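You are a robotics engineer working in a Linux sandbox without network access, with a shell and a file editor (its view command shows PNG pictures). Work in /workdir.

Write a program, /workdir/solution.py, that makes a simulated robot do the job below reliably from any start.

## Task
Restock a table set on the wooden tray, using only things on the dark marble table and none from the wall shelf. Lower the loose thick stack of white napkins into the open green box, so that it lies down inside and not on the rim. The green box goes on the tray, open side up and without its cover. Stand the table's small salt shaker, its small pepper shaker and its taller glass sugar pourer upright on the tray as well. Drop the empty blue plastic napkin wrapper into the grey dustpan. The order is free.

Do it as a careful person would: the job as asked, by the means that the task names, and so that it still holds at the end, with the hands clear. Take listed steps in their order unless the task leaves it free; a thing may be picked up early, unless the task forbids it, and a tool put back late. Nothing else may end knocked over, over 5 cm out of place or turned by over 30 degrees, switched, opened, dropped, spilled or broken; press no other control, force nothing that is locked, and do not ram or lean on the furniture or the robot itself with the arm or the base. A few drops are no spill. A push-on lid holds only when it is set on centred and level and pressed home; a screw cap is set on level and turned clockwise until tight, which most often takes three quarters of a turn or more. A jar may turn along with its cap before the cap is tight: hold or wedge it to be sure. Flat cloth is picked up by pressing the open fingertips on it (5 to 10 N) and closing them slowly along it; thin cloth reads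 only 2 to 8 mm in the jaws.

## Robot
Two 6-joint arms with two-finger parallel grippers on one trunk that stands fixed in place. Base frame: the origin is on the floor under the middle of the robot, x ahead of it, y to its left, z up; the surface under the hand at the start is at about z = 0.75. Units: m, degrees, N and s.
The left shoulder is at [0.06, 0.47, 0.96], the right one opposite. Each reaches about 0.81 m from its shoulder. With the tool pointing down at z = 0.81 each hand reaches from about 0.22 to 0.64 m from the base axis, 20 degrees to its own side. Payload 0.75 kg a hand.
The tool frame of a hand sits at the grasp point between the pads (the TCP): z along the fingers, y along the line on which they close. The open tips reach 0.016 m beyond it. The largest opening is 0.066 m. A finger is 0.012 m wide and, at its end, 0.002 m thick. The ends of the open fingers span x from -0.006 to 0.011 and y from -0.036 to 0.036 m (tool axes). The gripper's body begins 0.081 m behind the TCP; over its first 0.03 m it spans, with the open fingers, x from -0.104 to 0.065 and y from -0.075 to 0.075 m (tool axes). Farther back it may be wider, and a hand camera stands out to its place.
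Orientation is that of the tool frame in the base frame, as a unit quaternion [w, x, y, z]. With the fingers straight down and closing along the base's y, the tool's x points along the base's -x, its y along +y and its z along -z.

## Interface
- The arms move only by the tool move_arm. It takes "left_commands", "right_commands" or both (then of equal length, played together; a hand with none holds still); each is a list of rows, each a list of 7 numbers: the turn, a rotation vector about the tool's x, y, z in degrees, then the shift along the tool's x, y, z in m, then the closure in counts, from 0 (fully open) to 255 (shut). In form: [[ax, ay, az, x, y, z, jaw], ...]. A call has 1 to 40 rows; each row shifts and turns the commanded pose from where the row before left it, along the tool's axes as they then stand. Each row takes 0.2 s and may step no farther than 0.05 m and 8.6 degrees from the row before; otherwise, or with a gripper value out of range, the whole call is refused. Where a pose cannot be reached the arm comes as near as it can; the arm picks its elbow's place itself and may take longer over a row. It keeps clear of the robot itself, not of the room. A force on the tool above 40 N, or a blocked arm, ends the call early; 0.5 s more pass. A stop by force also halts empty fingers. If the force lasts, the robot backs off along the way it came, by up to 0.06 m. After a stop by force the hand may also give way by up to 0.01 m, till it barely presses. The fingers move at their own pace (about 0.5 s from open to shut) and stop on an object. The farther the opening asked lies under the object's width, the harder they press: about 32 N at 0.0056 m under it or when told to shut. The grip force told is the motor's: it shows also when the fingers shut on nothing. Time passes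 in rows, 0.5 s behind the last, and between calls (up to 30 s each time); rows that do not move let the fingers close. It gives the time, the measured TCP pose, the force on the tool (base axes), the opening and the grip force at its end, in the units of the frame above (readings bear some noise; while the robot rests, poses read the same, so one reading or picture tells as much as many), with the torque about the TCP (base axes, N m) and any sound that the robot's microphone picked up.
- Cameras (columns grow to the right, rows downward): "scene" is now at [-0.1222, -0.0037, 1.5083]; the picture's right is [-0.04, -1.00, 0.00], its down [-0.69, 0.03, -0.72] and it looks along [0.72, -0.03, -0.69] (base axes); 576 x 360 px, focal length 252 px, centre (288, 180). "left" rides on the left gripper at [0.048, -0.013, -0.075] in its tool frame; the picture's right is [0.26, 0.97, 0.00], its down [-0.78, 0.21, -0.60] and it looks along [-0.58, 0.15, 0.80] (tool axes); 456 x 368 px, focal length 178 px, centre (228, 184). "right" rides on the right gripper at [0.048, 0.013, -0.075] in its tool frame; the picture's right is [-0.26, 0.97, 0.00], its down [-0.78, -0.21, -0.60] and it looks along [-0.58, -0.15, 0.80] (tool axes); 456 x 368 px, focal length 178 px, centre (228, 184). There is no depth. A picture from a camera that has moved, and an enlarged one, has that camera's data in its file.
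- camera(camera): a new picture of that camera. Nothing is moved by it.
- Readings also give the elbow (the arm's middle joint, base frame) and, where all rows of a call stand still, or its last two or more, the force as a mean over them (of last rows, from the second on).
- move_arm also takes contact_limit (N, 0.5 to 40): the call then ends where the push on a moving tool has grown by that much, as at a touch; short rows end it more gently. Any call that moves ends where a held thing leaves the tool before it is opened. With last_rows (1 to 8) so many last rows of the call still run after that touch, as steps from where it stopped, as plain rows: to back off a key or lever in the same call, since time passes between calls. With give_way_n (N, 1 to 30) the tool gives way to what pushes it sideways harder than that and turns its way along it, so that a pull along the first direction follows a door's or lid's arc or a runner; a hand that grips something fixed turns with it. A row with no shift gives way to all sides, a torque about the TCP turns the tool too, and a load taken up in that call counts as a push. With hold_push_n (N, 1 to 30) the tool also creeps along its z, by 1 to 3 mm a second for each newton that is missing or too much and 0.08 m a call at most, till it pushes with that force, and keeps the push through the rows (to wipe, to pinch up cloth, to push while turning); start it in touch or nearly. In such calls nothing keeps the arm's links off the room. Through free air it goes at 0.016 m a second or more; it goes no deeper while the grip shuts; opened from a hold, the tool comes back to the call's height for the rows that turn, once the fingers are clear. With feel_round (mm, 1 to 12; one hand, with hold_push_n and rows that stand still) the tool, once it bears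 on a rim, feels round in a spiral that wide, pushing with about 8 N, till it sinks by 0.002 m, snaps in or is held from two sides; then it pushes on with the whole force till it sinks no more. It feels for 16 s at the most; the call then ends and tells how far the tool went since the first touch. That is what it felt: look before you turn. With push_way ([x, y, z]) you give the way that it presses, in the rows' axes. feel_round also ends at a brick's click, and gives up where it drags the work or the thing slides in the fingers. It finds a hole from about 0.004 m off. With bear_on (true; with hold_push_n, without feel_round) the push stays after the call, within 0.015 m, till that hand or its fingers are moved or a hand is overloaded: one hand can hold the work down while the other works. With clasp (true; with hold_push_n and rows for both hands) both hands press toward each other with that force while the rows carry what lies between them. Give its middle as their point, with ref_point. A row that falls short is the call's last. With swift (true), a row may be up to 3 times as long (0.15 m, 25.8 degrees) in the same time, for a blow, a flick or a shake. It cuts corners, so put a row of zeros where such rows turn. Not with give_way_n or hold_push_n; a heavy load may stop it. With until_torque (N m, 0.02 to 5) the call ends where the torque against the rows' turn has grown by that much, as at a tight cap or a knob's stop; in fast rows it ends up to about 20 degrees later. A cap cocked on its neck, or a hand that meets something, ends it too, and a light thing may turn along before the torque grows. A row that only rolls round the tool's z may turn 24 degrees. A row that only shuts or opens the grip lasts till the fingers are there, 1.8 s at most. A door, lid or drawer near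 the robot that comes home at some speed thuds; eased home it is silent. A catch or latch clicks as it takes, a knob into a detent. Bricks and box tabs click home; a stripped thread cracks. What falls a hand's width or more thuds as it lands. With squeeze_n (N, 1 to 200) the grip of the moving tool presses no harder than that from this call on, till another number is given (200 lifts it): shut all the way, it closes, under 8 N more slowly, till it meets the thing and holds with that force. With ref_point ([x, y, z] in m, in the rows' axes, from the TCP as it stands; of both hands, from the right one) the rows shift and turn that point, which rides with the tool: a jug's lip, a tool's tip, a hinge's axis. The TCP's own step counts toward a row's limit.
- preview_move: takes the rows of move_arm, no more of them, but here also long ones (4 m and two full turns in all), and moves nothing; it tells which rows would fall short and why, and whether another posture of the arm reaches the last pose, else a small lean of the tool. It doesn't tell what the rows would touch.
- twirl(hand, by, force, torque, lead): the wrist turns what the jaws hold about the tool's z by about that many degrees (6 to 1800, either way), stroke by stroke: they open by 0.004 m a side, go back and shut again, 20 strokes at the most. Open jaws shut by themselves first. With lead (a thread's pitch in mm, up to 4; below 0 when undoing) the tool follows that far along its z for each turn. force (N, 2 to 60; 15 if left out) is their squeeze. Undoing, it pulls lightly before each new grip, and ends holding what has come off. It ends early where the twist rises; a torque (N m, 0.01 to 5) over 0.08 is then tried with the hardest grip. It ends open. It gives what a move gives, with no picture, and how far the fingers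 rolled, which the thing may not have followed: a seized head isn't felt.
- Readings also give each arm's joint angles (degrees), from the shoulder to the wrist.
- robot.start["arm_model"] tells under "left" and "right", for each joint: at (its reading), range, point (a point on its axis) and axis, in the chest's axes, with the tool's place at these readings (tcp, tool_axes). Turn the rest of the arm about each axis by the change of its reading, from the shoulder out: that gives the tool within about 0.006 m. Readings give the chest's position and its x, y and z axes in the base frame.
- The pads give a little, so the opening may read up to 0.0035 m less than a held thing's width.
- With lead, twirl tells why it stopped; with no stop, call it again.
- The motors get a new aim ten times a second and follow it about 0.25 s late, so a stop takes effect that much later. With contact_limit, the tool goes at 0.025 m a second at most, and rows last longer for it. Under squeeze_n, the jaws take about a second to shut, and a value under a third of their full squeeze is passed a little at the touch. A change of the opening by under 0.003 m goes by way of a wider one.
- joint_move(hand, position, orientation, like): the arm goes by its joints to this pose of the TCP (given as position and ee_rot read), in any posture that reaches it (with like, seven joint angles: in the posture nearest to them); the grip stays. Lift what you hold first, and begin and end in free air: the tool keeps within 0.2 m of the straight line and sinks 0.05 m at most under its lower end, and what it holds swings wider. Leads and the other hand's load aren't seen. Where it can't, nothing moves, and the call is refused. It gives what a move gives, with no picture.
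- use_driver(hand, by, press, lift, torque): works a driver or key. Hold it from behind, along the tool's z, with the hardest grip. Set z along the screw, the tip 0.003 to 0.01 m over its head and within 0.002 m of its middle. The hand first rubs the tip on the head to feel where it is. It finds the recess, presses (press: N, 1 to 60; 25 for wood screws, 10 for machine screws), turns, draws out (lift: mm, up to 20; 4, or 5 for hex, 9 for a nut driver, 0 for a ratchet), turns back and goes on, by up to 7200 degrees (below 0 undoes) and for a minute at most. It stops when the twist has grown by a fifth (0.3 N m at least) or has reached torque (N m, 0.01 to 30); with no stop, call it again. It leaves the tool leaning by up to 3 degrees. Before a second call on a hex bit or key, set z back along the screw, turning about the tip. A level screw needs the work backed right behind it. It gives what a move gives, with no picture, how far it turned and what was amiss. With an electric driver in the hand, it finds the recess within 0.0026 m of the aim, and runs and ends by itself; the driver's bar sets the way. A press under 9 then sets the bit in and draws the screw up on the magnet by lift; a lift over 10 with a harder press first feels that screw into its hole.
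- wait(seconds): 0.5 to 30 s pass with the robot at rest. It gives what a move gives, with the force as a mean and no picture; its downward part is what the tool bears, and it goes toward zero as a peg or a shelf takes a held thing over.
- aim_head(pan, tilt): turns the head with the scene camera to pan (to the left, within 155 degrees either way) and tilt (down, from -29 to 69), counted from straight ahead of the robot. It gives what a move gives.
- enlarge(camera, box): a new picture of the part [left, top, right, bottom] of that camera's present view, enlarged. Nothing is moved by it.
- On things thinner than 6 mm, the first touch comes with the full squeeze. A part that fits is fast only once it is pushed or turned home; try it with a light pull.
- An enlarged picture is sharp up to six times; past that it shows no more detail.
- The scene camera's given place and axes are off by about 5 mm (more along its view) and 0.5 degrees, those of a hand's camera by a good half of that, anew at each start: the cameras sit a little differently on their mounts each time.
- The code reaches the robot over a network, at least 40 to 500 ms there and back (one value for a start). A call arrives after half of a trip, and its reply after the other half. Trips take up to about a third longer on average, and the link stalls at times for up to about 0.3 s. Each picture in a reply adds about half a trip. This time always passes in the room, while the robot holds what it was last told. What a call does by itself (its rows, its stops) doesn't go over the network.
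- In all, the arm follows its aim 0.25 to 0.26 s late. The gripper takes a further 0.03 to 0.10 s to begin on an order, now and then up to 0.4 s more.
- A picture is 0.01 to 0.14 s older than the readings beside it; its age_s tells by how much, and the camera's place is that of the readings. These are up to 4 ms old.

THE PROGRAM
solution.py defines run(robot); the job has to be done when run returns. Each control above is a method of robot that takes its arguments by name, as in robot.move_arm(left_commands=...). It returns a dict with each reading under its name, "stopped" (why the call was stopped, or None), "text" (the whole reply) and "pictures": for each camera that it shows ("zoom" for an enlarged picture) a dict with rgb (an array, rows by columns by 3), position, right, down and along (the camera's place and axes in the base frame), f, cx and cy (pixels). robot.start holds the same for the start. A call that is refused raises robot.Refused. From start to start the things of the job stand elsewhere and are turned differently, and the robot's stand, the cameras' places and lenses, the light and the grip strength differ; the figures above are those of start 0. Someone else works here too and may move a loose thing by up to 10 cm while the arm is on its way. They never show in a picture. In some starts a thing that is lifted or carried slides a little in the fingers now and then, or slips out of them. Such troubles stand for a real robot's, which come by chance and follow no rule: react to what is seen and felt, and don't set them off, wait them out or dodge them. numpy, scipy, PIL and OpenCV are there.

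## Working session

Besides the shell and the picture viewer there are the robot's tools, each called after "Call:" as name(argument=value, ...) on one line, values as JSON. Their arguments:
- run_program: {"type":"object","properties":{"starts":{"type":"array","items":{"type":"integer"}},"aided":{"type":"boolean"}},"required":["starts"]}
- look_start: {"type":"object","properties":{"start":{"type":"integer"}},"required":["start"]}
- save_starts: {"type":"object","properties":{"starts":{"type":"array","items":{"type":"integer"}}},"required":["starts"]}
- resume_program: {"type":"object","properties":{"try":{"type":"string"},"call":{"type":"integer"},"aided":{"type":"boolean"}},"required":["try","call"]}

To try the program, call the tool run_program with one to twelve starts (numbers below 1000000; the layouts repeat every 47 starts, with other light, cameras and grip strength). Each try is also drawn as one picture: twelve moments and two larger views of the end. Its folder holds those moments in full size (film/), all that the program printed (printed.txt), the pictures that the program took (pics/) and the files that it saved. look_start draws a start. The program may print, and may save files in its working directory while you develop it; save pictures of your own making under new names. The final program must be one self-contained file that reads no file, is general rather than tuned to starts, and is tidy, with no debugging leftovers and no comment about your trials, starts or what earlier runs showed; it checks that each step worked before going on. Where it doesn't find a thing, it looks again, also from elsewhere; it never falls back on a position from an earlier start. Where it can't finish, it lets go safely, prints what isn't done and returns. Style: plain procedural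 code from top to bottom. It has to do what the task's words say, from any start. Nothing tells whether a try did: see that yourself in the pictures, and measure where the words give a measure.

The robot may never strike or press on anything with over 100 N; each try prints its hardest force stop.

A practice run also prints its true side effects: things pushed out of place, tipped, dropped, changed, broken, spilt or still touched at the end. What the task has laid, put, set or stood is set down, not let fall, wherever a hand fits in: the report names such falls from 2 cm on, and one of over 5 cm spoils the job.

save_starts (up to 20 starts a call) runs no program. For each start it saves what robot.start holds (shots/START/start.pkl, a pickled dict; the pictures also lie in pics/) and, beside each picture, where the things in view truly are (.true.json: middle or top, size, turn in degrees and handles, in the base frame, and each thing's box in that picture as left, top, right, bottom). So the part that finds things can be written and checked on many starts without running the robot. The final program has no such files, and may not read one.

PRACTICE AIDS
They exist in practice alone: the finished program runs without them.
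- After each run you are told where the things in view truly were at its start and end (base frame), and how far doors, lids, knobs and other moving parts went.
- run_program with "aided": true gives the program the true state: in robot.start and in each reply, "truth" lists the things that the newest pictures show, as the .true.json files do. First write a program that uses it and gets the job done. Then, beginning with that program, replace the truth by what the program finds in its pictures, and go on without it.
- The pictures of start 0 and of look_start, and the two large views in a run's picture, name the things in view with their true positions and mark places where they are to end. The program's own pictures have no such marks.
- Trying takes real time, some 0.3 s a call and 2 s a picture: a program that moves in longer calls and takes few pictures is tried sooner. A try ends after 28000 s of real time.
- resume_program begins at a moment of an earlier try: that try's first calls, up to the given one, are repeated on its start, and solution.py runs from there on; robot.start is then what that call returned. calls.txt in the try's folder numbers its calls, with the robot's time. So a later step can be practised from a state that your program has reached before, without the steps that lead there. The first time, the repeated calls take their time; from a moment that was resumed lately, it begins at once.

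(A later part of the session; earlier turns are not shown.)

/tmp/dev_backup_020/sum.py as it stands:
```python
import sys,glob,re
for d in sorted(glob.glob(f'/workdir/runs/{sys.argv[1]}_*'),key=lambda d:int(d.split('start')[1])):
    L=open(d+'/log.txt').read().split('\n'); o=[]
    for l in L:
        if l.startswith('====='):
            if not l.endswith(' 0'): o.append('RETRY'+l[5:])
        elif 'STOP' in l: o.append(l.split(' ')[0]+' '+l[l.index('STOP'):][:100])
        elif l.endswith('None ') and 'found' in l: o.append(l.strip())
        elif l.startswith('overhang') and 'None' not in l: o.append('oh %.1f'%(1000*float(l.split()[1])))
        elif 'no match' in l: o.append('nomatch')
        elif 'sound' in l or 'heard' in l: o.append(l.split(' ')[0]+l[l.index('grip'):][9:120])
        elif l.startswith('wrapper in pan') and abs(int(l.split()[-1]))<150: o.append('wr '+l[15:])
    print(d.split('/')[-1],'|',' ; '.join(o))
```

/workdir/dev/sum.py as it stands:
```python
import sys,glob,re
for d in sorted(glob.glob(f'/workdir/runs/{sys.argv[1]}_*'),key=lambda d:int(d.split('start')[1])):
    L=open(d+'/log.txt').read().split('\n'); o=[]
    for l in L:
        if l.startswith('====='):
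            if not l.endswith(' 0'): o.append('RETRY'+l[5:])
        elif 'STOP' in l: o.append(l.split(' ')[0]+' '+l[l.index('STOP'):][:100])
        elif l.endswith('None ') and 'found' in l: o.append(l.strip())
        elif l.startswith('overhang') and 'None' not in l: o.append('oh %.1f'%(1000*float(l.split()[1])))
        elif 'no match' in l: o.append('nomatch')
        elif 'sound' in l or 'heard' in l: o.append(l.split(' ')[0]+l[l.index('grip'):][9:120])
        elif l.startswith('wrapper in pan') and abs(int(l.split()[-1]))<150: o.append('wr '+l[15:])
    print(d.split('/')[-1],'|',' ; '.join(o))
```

```bash
cd /workdir; python3 dev/sum.py 021; grep -n -A200 '===== pourer 0' runs/021_start10/log.txt | cut -c1-200 | head -150
```

```text
021_start10 | wr 14 -17 ; RETRY pourer 1 ; RETRY pourer 2 ; RETRY pourer 3 ; RETRY pepper 1 ; RETRY pepper 2 ; RETRY pepper 3 ; oh -7.1 ; nomatch ; wr 13 -17 ; [202] STOP stopped in row 4 (right hand): the force on the tool passed its limit at 40 N (the readings are ; [203] STOP stopped in row 12 (right hand): the force on the tool passed its limit at 40 N (the readings ar ; [204] STOP stopped in row 16 (right hand): the force on the tool passed its limit at 40 N (the readings ar ; [205] STOP stopped in row 15 (right hand): the force on the tool passed its limit at 40 N (the readings ar ; RETRY pourer 1 ; RETRY pepper 1 ; oh -6.3
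021_start11 | wr 35 -9 ; RETRY pourer 1 ; RETRY pourer 2 ; [77] found pourer head None ; nomatch ; nomatch ; nomatch ; oh -6.9 ; nomatch ; [205] found box head None ; [212] found box head None ; [214] found box hand None ; [216] found box hand None ; [218] found box hand None ; [220] found box hand None ; [223] found box hand None ; [225] found box hand None ; [227] found box hand None ; [229] found box hand None ; wr 38 -10 ; [245] found box head None ; [247] found box hand None ; [249] found box hand None ; [251] found box hand None ; [253] found box hand None ; [256] found box hand None ; [258] found box hand None ; [260] found box hand None ; [262] found box hand None ; [271] found box head None ; [273] found box hand None ; [275] found box hand None ; [277] found box hand None ; [279] found box hand None ; [282] found box hand None ; [284] found box hand None ; [286] found box hand None ; [288] found box hand None
021_start12 | wr 17 -6 ; RETRY pourer 1 ; [106] STOP stopped in row 8 (right hand): the held thing left the tool; the commanded pose is now the meas ; RETRY pepper 1 ; [128] found pepper hand None ; oh -6.8 ; nomatch ; wr 17 -6 ; oh -4.0
021_start13 | wr 20 -10 ; nomatch ; nomatch ; nomatch ; nomatch ; oh -7.2 ; nomatch ; nomatch ; wr 21 -10 ; oh -6.4
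021_start14 | wr 16 -4 ; nomatch ; oh -5.3 ; nomatch ; wr 16 -4 ; oh -6.0
021_start15 | nomatch ; wr -15 5 ; [52] STOP stopped in row 4 (right hand): the force on the tool passed its limit at 40 N (the readings are ; RETRY pourer 1 ; [64] STOP stopped in row 10 (right hand): the held thing left the tool; the commanded pose is now the mea ; [68] found pourer head None ; [76] found pourer head None ; [78] found pourer hand None ; [80] found pourer hand None ; [82] found pourer hand None ; RETRY pourer 2 ; [87] found pourer hand None ; [88] found pourer head None ; [90] found pourer hand None ; [91] found pourer head None ; [99] found pourer head None ; [101] found pourer hand None ; [103] found pourer hand None ; [105] found pourer hand None ; RETRY pourer 3 ; [110] found pourer hand None ; [111] found pourer head None ; [113] found pourer hand None ; [114] found pourer head None ; [122] found pourer head None ; [124] found pourer hand None ; [126] found pourer hand None ; [128] found pourer hand None ; nomatch ; nomatch ; oh -5.9 ; nomatch ; nomatch ; nomatch ; wr -15 5 ; [259] found pourer head None ; oh -3.4
56:===== pourer 0
57-plan pourer 2.9 [ 40.  -32.7   6. ]
58-[46] t=85.0 r p=[ 0.3258 -0.2764  0.9499] err=[ 4.  -1.9  0.4] rot=0.7 F=[ -4. -10.  -2.] open=0.0661 grip=0.0 
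59-locate right surprise [ 0.3 -2.1 -2. ] [-0.4  0.2 -0. ] sd [0.7 0.4 0.8]
60-   jar scores pourer [0.69, 0.55, 0.57]
61-[47] found pourer hand [ 0.373 -0.31   0.75 ] 0 s=0.69 vs truth [  0. -11.]
62-[48] t=88.0 r p=[ 0.3505 -0.2964  0.9078] err=[-0.1 -0.8  0.4] rot=0.4 F=[-0.  2.  7.] open=0.0661 grip=0.0 
63-locate right surprise [-0.1  0.3  0.7] [ 0.1 -0.1  0. ] sd [0.7 0.5 0.8]
64-   jar scores pourer [0.52, 0.53, 0.56]
65-[49] found pourer hand [ 0.396 -0.314  0.75 ] 0 s=0.56 vs truth [ 24. -16.]
66-[50] found tray head [ 0.619 -0.152  0.75 ] -6 s=0.96 vs truth [  2. -11.] -0.1
67-locate right surprise [ 0.1 -0.1  0.1] [-0. -0.  0.] sd [0.7 0.4 0.7]
68-   jar scores pourer [0.55, 0.54, 0.48]
69-[51] found pourer hand [ 0.398 -0.316  0.75 ] 0 s=0.55 vs truth [ 25. -17.]
70-===== pourer 1
71-plan pourer 2.8 [ 40.  -35.4   6. ]
72-[52] t=93.4 r p=[ 0.3477 -0.2795  0.9484] err=[ 0.7  0.1 -1.2] rot=0.3 F=[ 2. -0. -9.] open=0.0661 grip=0.0 
73-locate right surprise [0.  0.  0.5] [ 0.1 -0.  -0. ] sd [0.8 0.5 0.9]
74-   jar scores pourer [0.63, 0.53, 0.5]
75-[53] found pourer hand [ 0.373 -0.311  0.75 ] 0 s=0.63 vs truth [ -0. -12.]
76-[54] found tray head [ 0.619 -0.152  0.75 ] -6 s=0.95 vs truth [  2. -11.] -0.0
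77-locate right surprise [ 0.1 -0.2 -0.5] [-0. -0. -0.] sd [0.8 0.4 0.8]
78-   jar scores pourer [0.62, 0.53, 0.52]
79-[55] found pourer hand [ 0.373 -0.31   0.75 ] 0 s=0.62 vs truth [ -0. -12.]
80-===== pourer 2
81-plan pourer 2.9 [ 40. -33.   6.]
82-[56] t=98.6 r p=[ 0.3191 -0.2776  0.9498] err=[-1.4 -0.8  0.2] rot=0.3 F=[ 8. 10. -4.] open=0.0661 grip=0.1 
83-locate right surprise [-0.4  0.1 -0.1] [ 0. -0. -0.] sd [0.8 0.4 1. ]
84-   jar scores pourer [0.71, 0.54, 0.54]
85-[57] found pourer hand [ 0.373 -0.31   0.75 ] 0 s=0.71 vs truth [  0. -12.]
86-[58] t=101.3 r p=[ 0.3499 -0.2958  0.9083] err=[-0.8  0.2  0.9] rot=0.2 F=[-1.  3.  6.] open=0.0661 grip=0.0 
87-locate right surprise [0.2 0.1 0.1] [ 0.  0. -0.] sd [0.7 0.4 0.7]
88-   jar scores pourer [0.55, 0.52, 0.53]
89-[59] found pourer hand [ 0.398 -0.316  0.75 ] 0 s=0.55 vs truth [ 25. -17.]
90-[60] found tray head [ 0.619 -0.152  0.75 ] -6 s=0.94 vs truth [  2. -11.] -0.1
91-locate right surprise [ 0.3 -0.  -0.2] [-0.  0. -0.] sd [0.7 0.4 0.7]
92-   jar scores pourer [0.53, 0.56, 0.5]
93-[61] found pourer hand [ 0.392 -0.312  0.75 ] 0 s=0.56 vs truth [ 19. -14.]
94-===== pourer 3
95-plan pourer 2.8 [ 40.  -34.6   6. ]
96-[62] t=106.7 r p=[ 0.3404 -0.2764  0.9484] err=[-0.1  0.9 -1.1] rot=0.3 F=[ 2. -0. -9.] open=0.0661 grip=0.0 
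97-locate right surprise [-0.3 -0.1 -0.2] [-0. -0.  0.] sd [0.8 0.4 0.9]
98-   jar scores pourer [0.66, 0.53, 0.49]
99-[63] found pourer hand [ 0.372 -0.31   0.75 ] 0 s=0.66 vs truth [ -1. -11.]
100-[64] found tray head [ 0.619 -0.151  0.75 ] -6 s=0.95 vs truth [  2. -10.] -0.0
101-locate right surprise [-0.2 -0.1 -0.3] [-0. -0.  0.] sd [0.8 0.4 0.8]
102-   jar scores pourer [0.67, 0.52, 0.51]
103-[65] found pourer hand [ 0.372 -0.31   0.75 ] 0 s=0.67 vs truth [ -1. -11.]
104-[66] found tray head [ 0.619 -0.152  0.75 ] -6 s=0.95 vs truth [  2. -11.] -0.0
105-   jar scores salt [0.73, 0.4, 0.37]
106-[67] found salt head [ 0.329 -0.046  0.75 ] 0 s=0.73 vs truth [-2. -7.]
107-===== salt 0
108-plan salt 3.6 [ 40.  102.6   6. ]
109-[69] t=117.0 r p=[ 0.3434 -0.107   0.8979] err=[ 0.9 -0.  -0.7] rot=0.2 F=[-11.  -7.   1.] open=0.0661 grip=0.0 
110-locate right surprise [-0.3  0.   0.5] [-0.  -0.2 -0.1] sd [0.7 0.6 0.9]
111-   jar scores salt [0.64, 0.41, 0.33]
112-[70] found salt hand [ 0.329 -0.048  0.75 ] 0 s=0.64 vs truth [-2. -9.]
113-[71] t=119.7 r p=[ 0.3358 -0.0736  0.8574] err=[0.6 0.4 1. ] rot=0.4 F=[-9. -9.  4.] open=0.0661 grip=0.1 
114-locate right surprise [ 0.3 -0.4  0.5] [0.1 0.  0.1] sd [1.2 0.8 0.8]
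115-   jar scores salt [0.62, 0.56, 0.36]
116-[72] found salt hand [ 0.333 -0.047  0.75 ] 0 s=0.62 vs truth [ 2. -8.]
117-[73] t=121.9 r p=[ 0.3388 -0.068   0.8504] err=[ 0.5  0.6 -0.6] rot=0.1 F=[ -8. -10.   4.] open=0.0661 grip=0.1 
118-[74] t=123.5 r p=[ 0.3329 -0.0445  0.8225] err=[-0.1  0.2  0.5] rot=0.1 F=[ -8. -10.   6.] open=0.0661 grip=0.0 
119-[75] t=125.5 r p=[ 0.3334 -0.0431  0.8218] jaws F=[-8. -9.  4.] open=0.034 grip=31.5 
120-[77] t=131.4 r p=[ 0.6763 -0.2329  0.8928] err=[-1.7 -0.  -0. ] rot=0.2 F=[-20. -10.  -1.] open=0.0339 grip=31.2 
121-locate right surprise [ 1.5 -2.2  2.5] [ 0.1 -0.   0.1] sd [0.6 1.1 0.9]
122-[79] found tray head [ 0.618 -0.151  0.75 ] -6 s=0.93 vs truth [  1. -10.] -0.1
123-[80] t=133.9 r p=[ 0.6783 -0.232   0.8741] err=[ 0.7  0.8 -1.7] rot=0.3 F=[3. 2. 5.] open=0.0329 grip=29.6 
124-[81] t=134.8 r p=[ 0.6757 -0.2333  0.8694] err=[-1.9 -0.5 -6.4] rot=0.4 F=[14.  7. -1.] open=0.0329 grip=28.7 
125-[82] t=135.6 r p=[ 0.6786 -0.2319  0.8765] err=[1.  0.9 0.7] rot=0.1 F=[-7. -3. -6.] open=0.0329 grip=29.4 
126-[83] t=138.2 r p=[ 0.6787 -0.2328  0.8322] err=[1.  0.  4.4] rot=0.2 F=[4. 2. 5.] open=0.0329 grip=28.9 
127-[84] t=140.2 r p=[ 0.6779 -0.2329  0.8292] jaws F=[2. 2. 5.] open=0.0527 grip=0.1 
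128-[85] t=142.0 r p=[ 0.6466 -0.2347  0.9072] err=[-0.6  1.1 -6.5] rot=0.7 F=[20.  9. -5.] open=0.0527 grip=0.2 
129-locate right surprise [ 0.7 -0.3  0.2] [-0.   0.1 -0.1] sd [0.6 0.9 0.8]
130-[87] found tray head [ 0.618 -0.151  0.75 ] -6 s=0.96 vs truth [  1. -10.] -0.1
131-locate right surprise [-0.1 -0.7 -0.1] [ 0.  -0.   0.1] sd [0.6 0.9 0.8]
132-   jar scores salt [0.77, 0.5, 0.48]
133-[88] found salt hand [ 0.672 -0.236  0.759] 0 s=0.77 vs truth [ -1. -11.]
134-locate right surprise [-0.4 -0.9  0.1] [ 0.1 -0.   0.1] sd [0.6 0.9 0.8]
135-[90] found tray head [ 0.618 -0.151  0.75 ] -6 s=0.95 vs truth [  1. -10.] -0.1
136-   jar scores pepper [0.78, 0.58, 0.54]
137-[91] found pepper head [ 0.283 -0.297  0.75 ] 0 s=0.78 vs truth [-2. -6.]
138-===== pepper 0
139-plan pepper 4.4 [ 20.  -37.1  19.7]
140-[92] t=150.7 r p=[ 0.2588 -0.2797  0.92  ] err=[ 1.4 -1.6  5. ] rot=1.7 F=[ 7.  9. -3.] open=0.0655 grip=0.1 
141-locate right surprise [ 1.2  0.6 -0.2] [-0.1  0.1 -0.1] sd [0.8 0.7 0.7]
142-   jar scores pepper [0.79, 0.53, 0.55]
143-[93] found pepper hand [ 0.283 -0.298  0.75 ] 0 s=0.79 vs truth [-2. -7.]
144-[94] t=153.6 r p=[ 0.2725 -0.2906  0.8638] err=[-0.  -0.1  0.5] rot=0.2 F=[-0.  1.  8.] open=0.0655 grip=0.1 
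145-locate right surprise [0.7 0.3 0.2] [ 0.   0.1 -0.1] sd [0.6 0.5 0.6]
146-   jar scores pepper [0.73, 0.52, 0.49]
147-[95] found pepper hand [ 0.283 -0.298  0.75 ] 0 s=0.73 vs truth [-2. -7.]
148-[96] t=155.7 r p=[ 0.2755 -0.2909  0.856 ] err=[ 0.6  0.5 -0.8] rot=0.2 F=[-1.  4.  8.] open=0.0655 grip=0.1 
149-[97] t=157.3 r p=[ 0.2849 -0.2995  0.8212] err=[-0.4 -0.3  0.2] rot=0.5 F=[0. 2. 8.] open=0.0655 grip=0.1 
150-[98] t=159.3 r p=[ 0.2858 -0.3004  0.8207] jaws F=[0. 0. 7.] open=0.0352 grip=31.7 
151-[100] t=166.3 r p=[ 0.6331 -0.2638  0.8897] err=[ 1.9  1.6 -2.1] rot=0.7 F=[3. 0. 4.] open=0.0322 grip=22.1 
152-locate right surprise [ 1.2 -1.2 -0.8] [-0.1 -0.   0.2] sd [1.6 2.7 2.9]
153-[102] found tray head [ 0.618 -0.151  0.75 ] -6 s=0.92 vs truth [  1. -10.] -0.1
154-[103] t=168.6 r p=[ 0.6298 -0.2646  0.8699] err=[-1.3  0.9 -4.8] rot=0.3 F=[14.  5.  0.] open=0.0321 grip=31.5 
155-[104] t=169.4 r p=[ 0.6312 -0.2664  0.8731] err=[ 0.1 -0.9 -1.6] rot=0.3 F=[-5. -2. -9.] open=0.0321 grip=31.9 
156-[105] t=172.0 r p=[ 0.6323 -0.2663  0.8346] err=[ 1.2 -0.8  7.9] rot=0.6 F=[2. 1. 8.] open=0.0321 grip=31.9 
157-[106] t=173.0 r p=[ 0.6333 -0.2659  0.8345] err=[ 2.2 -0.4  7.7] rot=1.0 F=[-18.  -8.  10.] open=0.0321 grip=31.7 
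158-[107] t=175.8 r p=[ 0.6331 -0.2658  0.8347] jaws F=[-12.  -5.  -1.] open=0.0523 grip=0.1 
159-[108] t=177.6 r p=[ 0.6163 -0.2699  0.9029] err=[ -1.4   1.2 -20.2] rot=1.8 F=[ 0.  1. -8.] open=0.0523 grip=0.2 
160-locate right surprise [ 1.4  1.3 -0.2] [-0.3  0.  -0.2] sd [1.1 2.8 1.8]
161-[110] found tray head [ 0.618 -0.151  0.75 ] -6 s=0.93 vs truth [  1. -10.] -0.1
162-locate right surprise [ 0.6  0.7 -0.9] [-0.3 -0.1 -0.1] sd [1.1 2.4 1.6]
163-   jar scores pepper [0.58, 0.57, 0.55]
164-[111] found pepper hand [ 0.643 -0.364  0.75 ] 0 s=0.58 vs truth [  11. -107.]
165-===== pepper 1
166-plan pepper 12.8 [ 20.  -64.7  19.7]
167-[112] t=185.0 r p=[ 0.6305 -0.3362  0.9248] err=[ 0.7 -0.5  9.8] rot=0.9 F=[-27. -10.  -4.] open=0.0641 grip=0.0 
168-locate right surprise [-0.3 -0.5  1.1] [ 0.2  0.  -0. ] sd [0.6 0.4 0.4]
169-   jar scores pepper [0.54, 0.48, 0.49]
170-[113] found pepper hand [ 0.615 -0.374  0.75 ] 0 s=0.54 vs truth [ -17. -117.]
171-[114] found tray head [ 0.618 -0.151  0.75 ] -6 s=0.91 vs truth [  1. -10.] -0.1
172-locate right surprise [-0.2 -0.1  0.1] [ 0.1  0.  -0. ] sd [0.6 0.4 0.4]
173-   jar scores pepper [0.54, 0.57, 0.49]
174-[115] found pepper hand [ 0.68  -0.381  0.75 ] 0 s=0.57 vs truth [  48. -124.]
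175-===== pepper 2
176-plan pepper 33.2 [ 20.  -81.8  19.7]
177-[116] found tray head [ 0.618 -0.151  0.75 ] -6 s=0.93 vs truth [  1. -10.] -0.1
178-locate right surprise [-0.1 -0.1  0.1] [ 0. -0.  0.] sd [0.7 0.5 0.4]
179-   jar scores pepper [0.54, 0.56, 0.49]
180-[117] found pepper hand [ 0.677 -0.377  0.75 ] 0 s=0.56 vs truth [  45. -120.]
181-===== pepper 3
182-plan pepper 33.0 [ 20.  -51.4  19.7]
183-[118] found tray head [ 0.618 -0.151  0.75 ] -6 s=0.92 vs truth [  1. -10.] -0.1
184-locate right surprise [-0.  -0.1  0.1] [0. 0. 0.] sd [0.6 0.4 0.4]
185-   jar scores pepper [0.54, 0.49, 0.48]
186-[119] found pepper hand [ 0.614 -0.375  0.75 ] 0 s=0.54 vs truth [ -18. -118.]
187-[120] found box head [0.341 0.08  0.75 ] -29 s=1.00 vs truth [ 0. -9.] 0.3
188-overhang None
189->> check stack-box [ 79. 141. -13.] top 0.784 box [0.341, 0.089, 0.78] 61.0 0 open 0.0657 [1. 0. 0.]
190-===== stack 0
191-[123] found stack head [0.42 0.22 0.75] 6 s=0.96 vs truth [ -0. -10.]
192-[124] t=197.3 r p=[ 0.2157 -0.4901  1.0601] err=[-4.3 -0.1  0.1] rot=1.1 F=[9. 0. 5.] open=0.0641 grip=0.0 
193-plan stack 2.5 [-90.  276.3 241.3]
194-[125] t=200.9 l p=[0.4196 0.2815 0.834 ] err=[ 2.5  0.2 -4.4] rot=0.9 F=[-9.  2.  6.] open=0.0596 grip=0.1 
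195-locate left surprise [-0.7  1.9 -0.1] [0.  0.3 0.1] sd [0.4 0.5 0.5]
196-[127] found stack head [0.42 0.22 0.75] 6 s=0.96 vs truth [ -0. -10.]
197-[128] t=203.6 l p=[0.4163 0.2822 0.8039] err=[-0.8  0.9  0.5] rot=0.3 F=[5. 1. 6.] open=0.0596 grip=0.1 
198-locate left surprise [-0.2 -0.  -0.4] [-0.  -0.1  0. ] sd [0.5 0.6 0.5]
199-[130] found stack head [0.42 0.22 0.75] 6 s=0.94 vs truth [ -0. -10.]
200-[131] t=206.6 l p=[0.4179 0.2821 0.7885] err=[0.8 0.9 0.1] rot=0.3 F=[-11.   3.   8.] open=0.0596 grip=0.0 
201-[132] t=208.0 l p=[0.4195 0.2634 0.7887] err=[0.5 0.1 0.3] rot=0.2 F=[-10.   3.   8.] open=0.0596 grip=0.1 
202-[133] t=210.0 l p=[0.4202 0.2703 0.7792] err=[1.9 0.2 0.6] rot=0.5 F=[ 2. -0.  5.] open=0.036 grip=0.7 
203-[134] t=211.8 l p=[0.4203 0.2698 0.7806] jaws F=[-1. -1.  8.] open=0.0185 grip=31.6 
204->> gripped stack-box [ 79. 135. -10.] top 0.792 box [0.341, 0.089, 0.78] 61.0 0 open 0.0185 [-1. -1.  8.]
205-[136] t=214.0 l p=[0.372  0.2885 0.7821] err=[-2.2 -0.4 -2.5] rot=0.7 F=[ 12.  -3. -12.] open=0.0184 grip=30.7 
```

View /workdir/runs/021_start10/film.png

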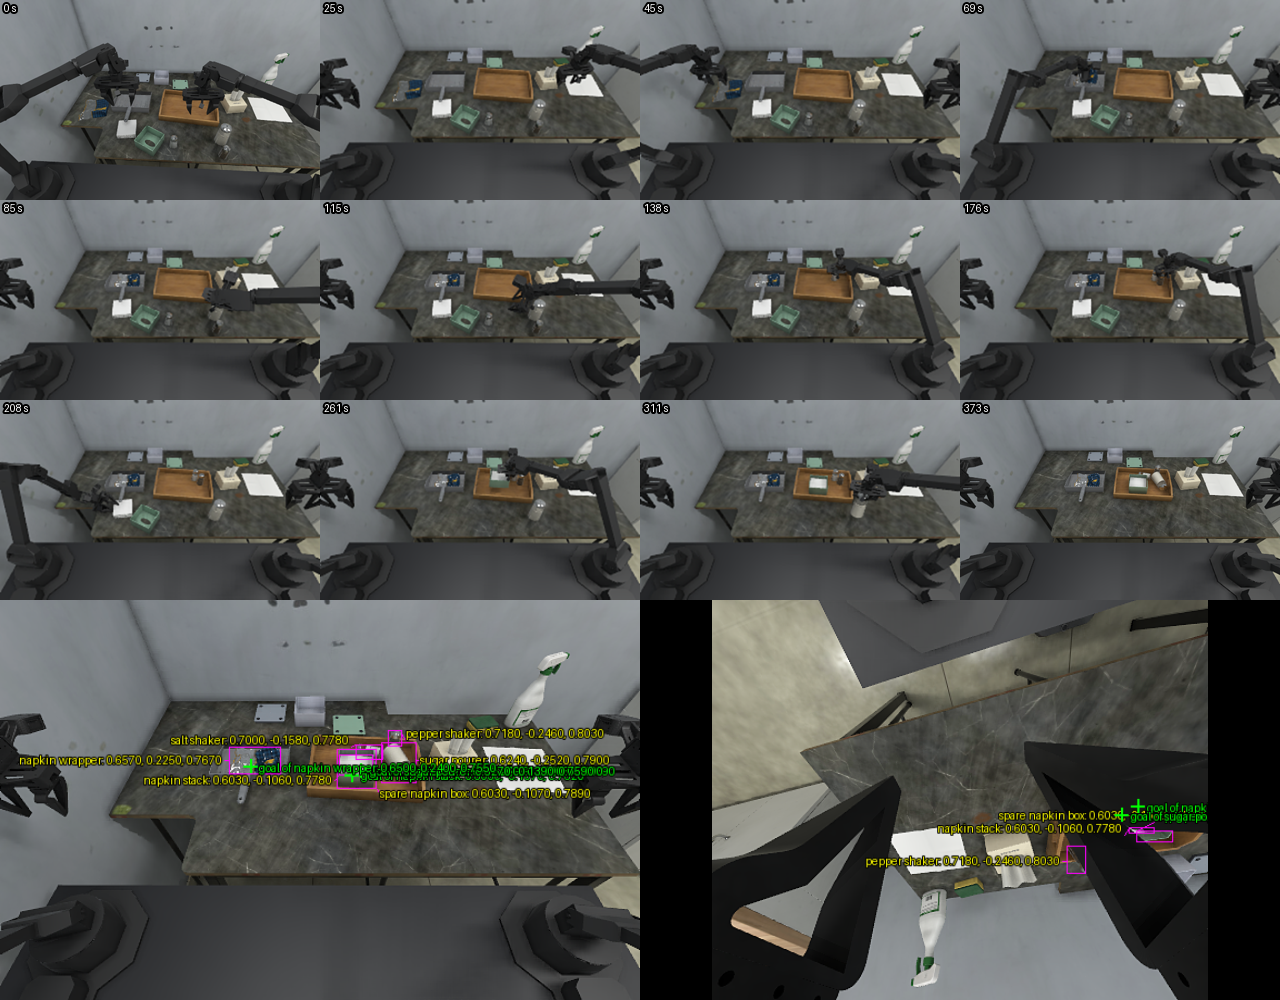

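```bash
cd /workdir; sed -n '/^FINAL/,$p' runs/021_start10/log.txt | grep -v 'locate' | cut -c1-170 | head -70; echo; echo START15; sed -n '/===== pourer 0/,/===== pourer 2/p' runs/021_start15/log.txt | grep -v locate | cut -c1-200
```

```text
FINAL
[185] found dustpan head [0.651 0.234 0.75 ] 0 s=0.73 vs truth [ 1. -6.] 0.4
[186] found wrapper head [0.664 0.216 0.75 ] 100 s=1.00 vs truth [ 7. -9.]
wrapper in pan 13 -17
[187] found tray head [ 0.619 -0.151  0.75 ] -6 s=0.94 vs truth [  2. -10.] -0.1
   jar scores pourer [0.81, 0.46, 0.42]
[188] found pourer head [ 0.374 -0.308  0.75 ] 0 s=0.81 vs truth [  1. -10.]
===== pourer 0
plan pourer 1.9 [ 20.  -17.8  20.6]
[189] t=279.1 r p=[ 0.3439 -0.3016  0.9641] err=[-0.2 -2.7 -1.9] rot=1.1 F=[-8. -7. -1.] open=0.0657 grip=0.1 
   jar scores pourer [0.81, 0.56, 0.5]
[190] found pourer hand [ 0.372 -0.306  0.75 ] 0 s=0.81 vs truth [-1. -8.]
[191] t=282.0 r p=[ 0.3592 -0.3049  0.9123] err=[-1.3 -2.3 -2.1] rot=0.2 F=[-0.  2.  7.] open=0.0657 grip=0.0 
[192] t=282.8 r p=[ 0.3615 -0.3016  0.915 ] err=[1.  1.1 0.6] rot=0.2 F=[-9. -8. -2.] open=0.0657 grip=0.1 
   jar scores pourer [0.7, 0.57, 0.51]
[193] found pourer hand [ 0.372 -0.305  0.75 ] 0 s=0.70 vs truth [-1. -6.]
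[194] t=284.9 r p=[ 0.3618 -0.3022  0.9058] err=[-1.  -0.3 -2. ] rot=0.2 F=[-0.  2.  7.] open=0.0657 grip=0.0 
[195] t=285.7 r p=[ 0.3634 -0.3025  0.9071] err=[ 0.6 -0.6 -0.7] rot=0.3 F=[-7. -4. -4.] open=0.0657 grip=0.2 
[196] t=287.3 r p=[ 0.3759 -0.3047  0.8718] err=[ 0.7  1.1 -0.2] rot=0.5 F=[1. 3. 6.] open=0.0657 grip=0.0 
[197] t=289.3 r p=[ 0.3766 -0.3053  0.8716] jaws F=[-1.  3. 10.] open=0.0535 grip=31.1 
[199] t=294.4 r p=[ 0.6125 -0.2614  0.9685] err=[ 2.1  2.2 25.9] rot=2.8 F=[11.  4. 27.] open=0.0538 grip=32.2 
[201] found tray head [ 0.618 -0.151  0.75 ] -6 s=0.94 vs truth [  1. -10.] -0.2
[202] t=297.0 r p=[ 0.6138 -0.2575  0.9665] err=[ 3.7  6.2 40.9] rot=3.9 F=[-9. -2. -3.] open=0.0536 grip=31.6 STOP stopped in row 4 (right hand): the force on the tool p
[203] t=299.8 r p=[ 0.62   -0.2543  0.9664] err=[10.   9.5 88.8] rot=7.9 F=[-2. -1.  1.] open=0.0536 grip=30.4 STOP stopped in row 12 (right hand): the force on the tool 
[204] t=303.5 r p=[ 0.6227 -0.2536  0.9657] err=[12.6 10.2 88.1] rot=9.8 F=[-0. -1. -0.] open=0.0536 grip=30.1 STOP stopped in row 16 (right hand): the force on the tool 
[205] t=307.2 r p=[ 0.6223 -0.2541  0.965 ] err=[12.2  9.7 87.4] rot=9.9 F=[-8. -3. -2.] open=0.0535 grip=30.4 STOP stopped in row 15 (right hand): the force on the tool 
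[207] t=312.2 r p=[ 0.3771 -0.3054  0.9014] err=[ 0.5 -0.  -0.2] rot=0.2 F=[-1.  1.  2.] open=0.0535 grip=30.0 
[208] t=314.2 r p=[ 0.3774 -0.3051  0.8704] err=[0.8 0.2 1.8] rot=0.2 F=[2. 0. 6.] open=0.0535 grip=30.0 
[209] t=316.9 r p=[ 0.3776 -0.3051  0.8705] jaws F=[-0. -1.  0.] open=0.066 grip=0.1 
[210] t=318.9 r p=[ 0.3623 -0.2996  0.9589] err=[-0.2  0.8 -0.2] rot=0.5 F=[  1.  -0. -10.] open=0.066 grip=0.1 
[211] found tray head [ 0.619 -0.151  0.75 ] -6 s=0.93 vs truth [  2. -10.] -0.1
   jar scores pourer [0.53, 0.46, 0.35]
[212] found pourer hand [ 0.336 -0.294  0.75 ] 0 s=0.53 vs truth [-1. -9.]
===== pourer 1
plan pourer 2.0 [ 20.  -27.5  20.6]
[213] t=322.6 r p=[ 0.3068 -0.2811  0.9665] err=[-1.8 -1.5  0.5] rot=0.2 F=[10. 10. -1.] open=0.066 grip=0.1 
   jar scores pourer [0.79, 0.55, 0.57]
[214] found pourer hand [ 0.335 -0.294  0.75 ] 0 s=0.79 vs truth [-2. -9.]
[215] t=325.3 r p=[ 0.3262 -0.2882  0.9165] err=[2.4 0.1 2.2] rot=0.4 F=[0. 2. 6.] open=0.066 grip=0.0 
[216] t=326.1 r p=[ 0.3238 -0.2879  0.9136] err=[ 0.   0.3 -0.7] rot=0.2 F=[2. 0. 7.] open=0.066 grip=0.0 
   jar scores pourer [0.72, 0.57, 0.56]
[217] found pourer hand [ 0.338 -0.294  0.75 ] 0 s=0.72 vs truth [ 1. -9.]
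[218] t=328.2 r p=[ 0.3288 -0.2905  0.9066] err=[-0.6 -1.1 -1.1] rot=0.4 F=[-7. -7.  2.] open=0.066 grip=0.0 
[219] t=329.8 r p=[ 0.3404 -0.2952  0.8707] err=[-0.5  0.2 -1.3] rot=0.1 F=[0. 1. 7.] open=0.066 grip=0.0 
[220] t=331.9 r p=[ 0.3409 -0.2955  0.8702] jaws F=[-0.  1.  7.] open=0.0534 grip=31.8 
[222] t=337.3 r p=[ 0.6108 -0.2641  0.9515] err=[ 1.6 -0.4 10.2] rot=1.1 F=[3. 1. 2.] open=0.0534 grip=31.9 
[224] found tray head [ 0.619 -0.151  0.75 ] -6 s=0.96 vs truth [  2. -10.] -0.1
[225] t=339.8 r p=[ 0.607  -0.2649  0.9135] err=[ -2.1  -1.1 -10.7] rot=1.3 F=[-1. -1.  0.] open=0.0535 grip=31.2 
[226] t=340.6 r p=[ 0.6087 -0.2632  0.9165] err=[-0.3  0.6 -7.7] rot=0.6 F=[ -2.  -2. -12.] open=0.0535 grip=31.3 
[227] t=341.5 r p=[ 0.6091 -0.264   0.9204] err=[ 0.1 -0.2 -3.8] rot=0.6 F=[  8.   4. -12.] open=0.0535 grip=31.8 
[228] t=342.3 r p=[ 0.6091 -0.263   0.9241] err=[ 0.1  0.8 -0.2] rot=0.5 F=[27. 11. -4.] open=0.0535 grip=31.3 
[229] t=344.9 r p=[ 0.6151 -0.2619  0.9105] err=[ 6.1  1.8 34.3] rot=3.6 F=[ 1.  2. 16.] open=0.0533 grip=31.7 
[230] t=346.9 r p=[ 0.6141 -0.2594  0.9077] err=[ 5.   4.3 31.4] rot=3.4 F=[-8. -3. 28.] open=0.0542 grip=31.6 
[231] t=348.9 r p=[ 0.6003 -0.2704  0.8384] err=[ -8.8  -6.6 -37.8] rot=4.3 F=[-7. -1.  6.] open=0.0529 grip=31.6 
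[232] t=350.7 r p=[ 0.5988 -0.271   0.8337] jaws F=[-2. -0.  5.] open=0.0661 grip=0.0 
[233] t=352.7 r p=[ 0.5887 -0.2749  0.9154] err=[ 1.3  0.3 -7.5] rot=0.6 F=[-1.  1. -9.] open=0.0661 grip=0.1 
[235] found tray head [ 0.628 -0.149  0.75 ] -4 s=0.95 vs truth [  1. -10.] -0.4
   jar scores pourer [0.57, 0.5, 0.47]
[236] found pourer hand [ 0.594 -0.271  0.759] 0 s=0.57 vs truth [-30. -19.]
[238] found tray head [ 0.629 -0.149  0.75 ] -4 s=0.94 vs truth [  2. -10.] -0.3
   jar scores salt [0.55, 0.54, 0.52]
[239] found salt hand [ 0.55  -0.196  0.759] 0 s=0.55 vs truth [-150.  -38.]
[241] found tray head [ 0.629 -0.149  0.75 ] -4 s=0.95 vs truth [  2. -10.] -0.3
   jar scores pepper [0.59, 0.53, 0.54]
[242] found pepper hand [ 0.637 -0.368  0.75 ] 0 s=0.59 vs truth [ -81. -122.]
===== pepper 0
plan pepper 56.3 [ 10.  -65.  -70.5]
[244] found tray head [ 0.629 -0.149  0.75 ] -4 s=0.94 vs truth [  2. -10.] -0.3
   jar scores pepper [0.59, 0.55, 0.53]
[245] found pepper hand [ 0.636 -0.368  0.75 ] 0 s=0.59 vs truth [ -82. -122.]

START15
===== pourer 0
plan pourer 2.8 [40.  65.  23.4]
[46] t=91.3 r p=[ 0.4352 -0.4885  0.9476] err=[ 4.4  3.1 -1.9] rot=0.4 F=[-10.   6.  -1.] open=0.0661 grip=0.2 
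   jar scores pourer [0.73, 0.49, 0.56]
[47] found pourer hand [ 0.459 -0.431  0.75 ] 0 s=0.73 vs truth [-1. -1.]
[48] t=94.5 r p=[ 0.4468 -0.4558  0.9091] err=[-0.9 -1.1  1.7] rot=0.3 F=[ 2. -2.  6.] open=0.0661 grip=0.0 
   jar scores pourer [0.61, 0.58, 0.57]
[49] found pourer hand [ 0.462 -0.432  0.75 ] 0 s=0.61 vs truth [ 2. -2.]
[50] t=97.1 r p=[ 0.4538 -0.4526  0.9023] err=[ 1.2 -0.6  0.2] rot=0.2 F=[-12.   1.   2.] open=0.0661 grip=0.1 
[51] t=98.8 r p=[ 0.469  -0.4283  0.8962] err=[ 6.   1.6 23.2] rot=3.4 F=[-7. -4. 32.] open=0.0661 grip=0.1 
[52] t=100.1 r p=[ 0.4688 -0.4281  0.8963] err=[ 5.8  1.8 23.3] rot=3.6 F=[-4.  0.  2.] open=0.0661 grip=0.1 STOP stopped in row 4 (right hand): the force on the tool passed its limit at 40 N (the rea
[53] t=102.0 r p=[ 0.469  -0.4281  0.8965] jaws F=[-3.  0.  0.] open=0.0661 grip=0.0 
[54] t=104.1 r p=[ 0.4524 -0.4574  0.9769] err=[-1.1 -0.5 -3.4] rot=0.3 F=[ -0.   1. -10.] open=0.0661 grip=0.1 
[55] found tray head [ 0.604 -0.092  0.75 ] 0 s=0.98 vs truth [-6. -2.] 0.5
   jar scores pourer [0.57, 0.46, 0.4]
[56] found pourer hand [ 0.467 -0.417  0.75 ] 0 s=0.57 vs truth [-4. -0.]
===== pourer 1
plan pourer 2.8 [40.  67.4 23.4]
[57] t=108.5 r p=[ 0.4434 -0.4748  0.9515] err=[ 0.2 -0.6  2. ] rot=0.3 F=[-10.   5.  -1.] open=0.0661 grip=0.0 
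   jar scores pourer [0.7, 0.57, 0.53]
[58] found pourer hand [ 0.47  -0.418  0.75 ] 0 s=0.70 vs truth [-1. -1.]
[59] t=111.8 r p=[ 0.4607 -0.4419  0.9095] err=[0.9 0.2 2.1] rot=0.6 F=[ 2. -2.  6.] open=0.0661 grip=0.1 
   jar scores pourer [0.57, 0.53, 0.53]
[60] found pourer hand [ 0.468 -0.421  0.75 ] 0 s=0.57 vs truth [-2. -4.]
[61] t=114.3 r p=[ 0.4603 -0.4406  0.9018] err=[ 0.2  0.8 -0.2] rot=0.1 F=[3. 1. 6.] open=0.0661 grip=0.2 
[62] t=116.0 r p=[ 0.4696 -0.4193  0.8722] err=[ 0.2 -0.4 -0.7] rot=0.2 F=[ 2. -2.  6.] open=0.0661 grip=0.1 
[63] t=118.3 r p=[ 0.4694 -0.4183  0.8713] jaws F=[ 1. -2.  6.] open=0.053 grip=30.0 
[64] t=121.0 r p=[ 0.522  -0.3695  0.9522] err=[-149.5 -164.6   10. ] rot=34.5 F=[16. -0. -2.] open=0.0002 grip=18.6 STOP stopped in row 10 (right hand): the held thing left the tool; the commanded po
[65] t=123.7 r p=[ 0.519  -0.3718  0.9527] jaws F=[11.  0. -4.] open=0.0661 grip=0.0 
[66] t=125.7 r p=[ 0.5025 -0.3982  1.0421] err=[-1.2 -0.4  4.7] rot=0.8 F=[ 0.  1. -7.] open=0.0661 grip=0.1 
[67] found tray head [ 0.604 -0.093  0.75 ] 0 s=0.97 vs truth [-6. -3.] 0.5
   jar scores pourer [0.47, 0.45, 0.43]
[68] found pourer head None 
[69] t=130.3 r p=[ 0.2153 -0.491   1.0627] err=[-4.7 -1.   2.7] rot=1.1 F=[9. 1. 5.] open=0.0661 grip=0.0 
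   jar scores pourer [0.5, 0.49, 0.49]
[76] found pourer head None 
[77] t=136.2 l p=[0.2237 0.3507 0.9969] err=[ 3.7  0.7 -3.1] rot=1.1 F=[-6.  5. -4.] open=0.0655 grip=0.0 
   jar scores pourer [0.4, 0.43, 0.38]
[78] found pourer hand None 
[79] t=140.7 l p=[0.401  0.3516 0.9975] err=[ 1.   1.6 -2.5] rot=0.4 F=[-13.   3.  -6.] open=0.0655 grip=0.0 
   jar scores pourer [0.4, 0.34, 0.24]
[80] found pourer hand None 
[81] t=145.6 l p=[0.3983 0.0994 1.0029] err=[-1.7 -0.6  2.9] rot=0.9 F=[-15.  16.  -8.] open=0.0655 grip=0.1 
   jar scores pourer [0.47, 0.44, 0.46]
[82] found pourer hand None 
[83] t=150.2 l p=[0.2207 0.0985 0.9974] err=[ 0.7 -1.5 -2.6] rot=0.4 F=[  8. -16.   4.] open=0.0655 grip=0.0 
   jar scores pourer [0.59, 0.62, 0.53]
[84] found pourer hand [ 0.195 -0.021  0.75 ] 0 s=0.62 vs truth [-262.  296.]
===== pourer 2
```

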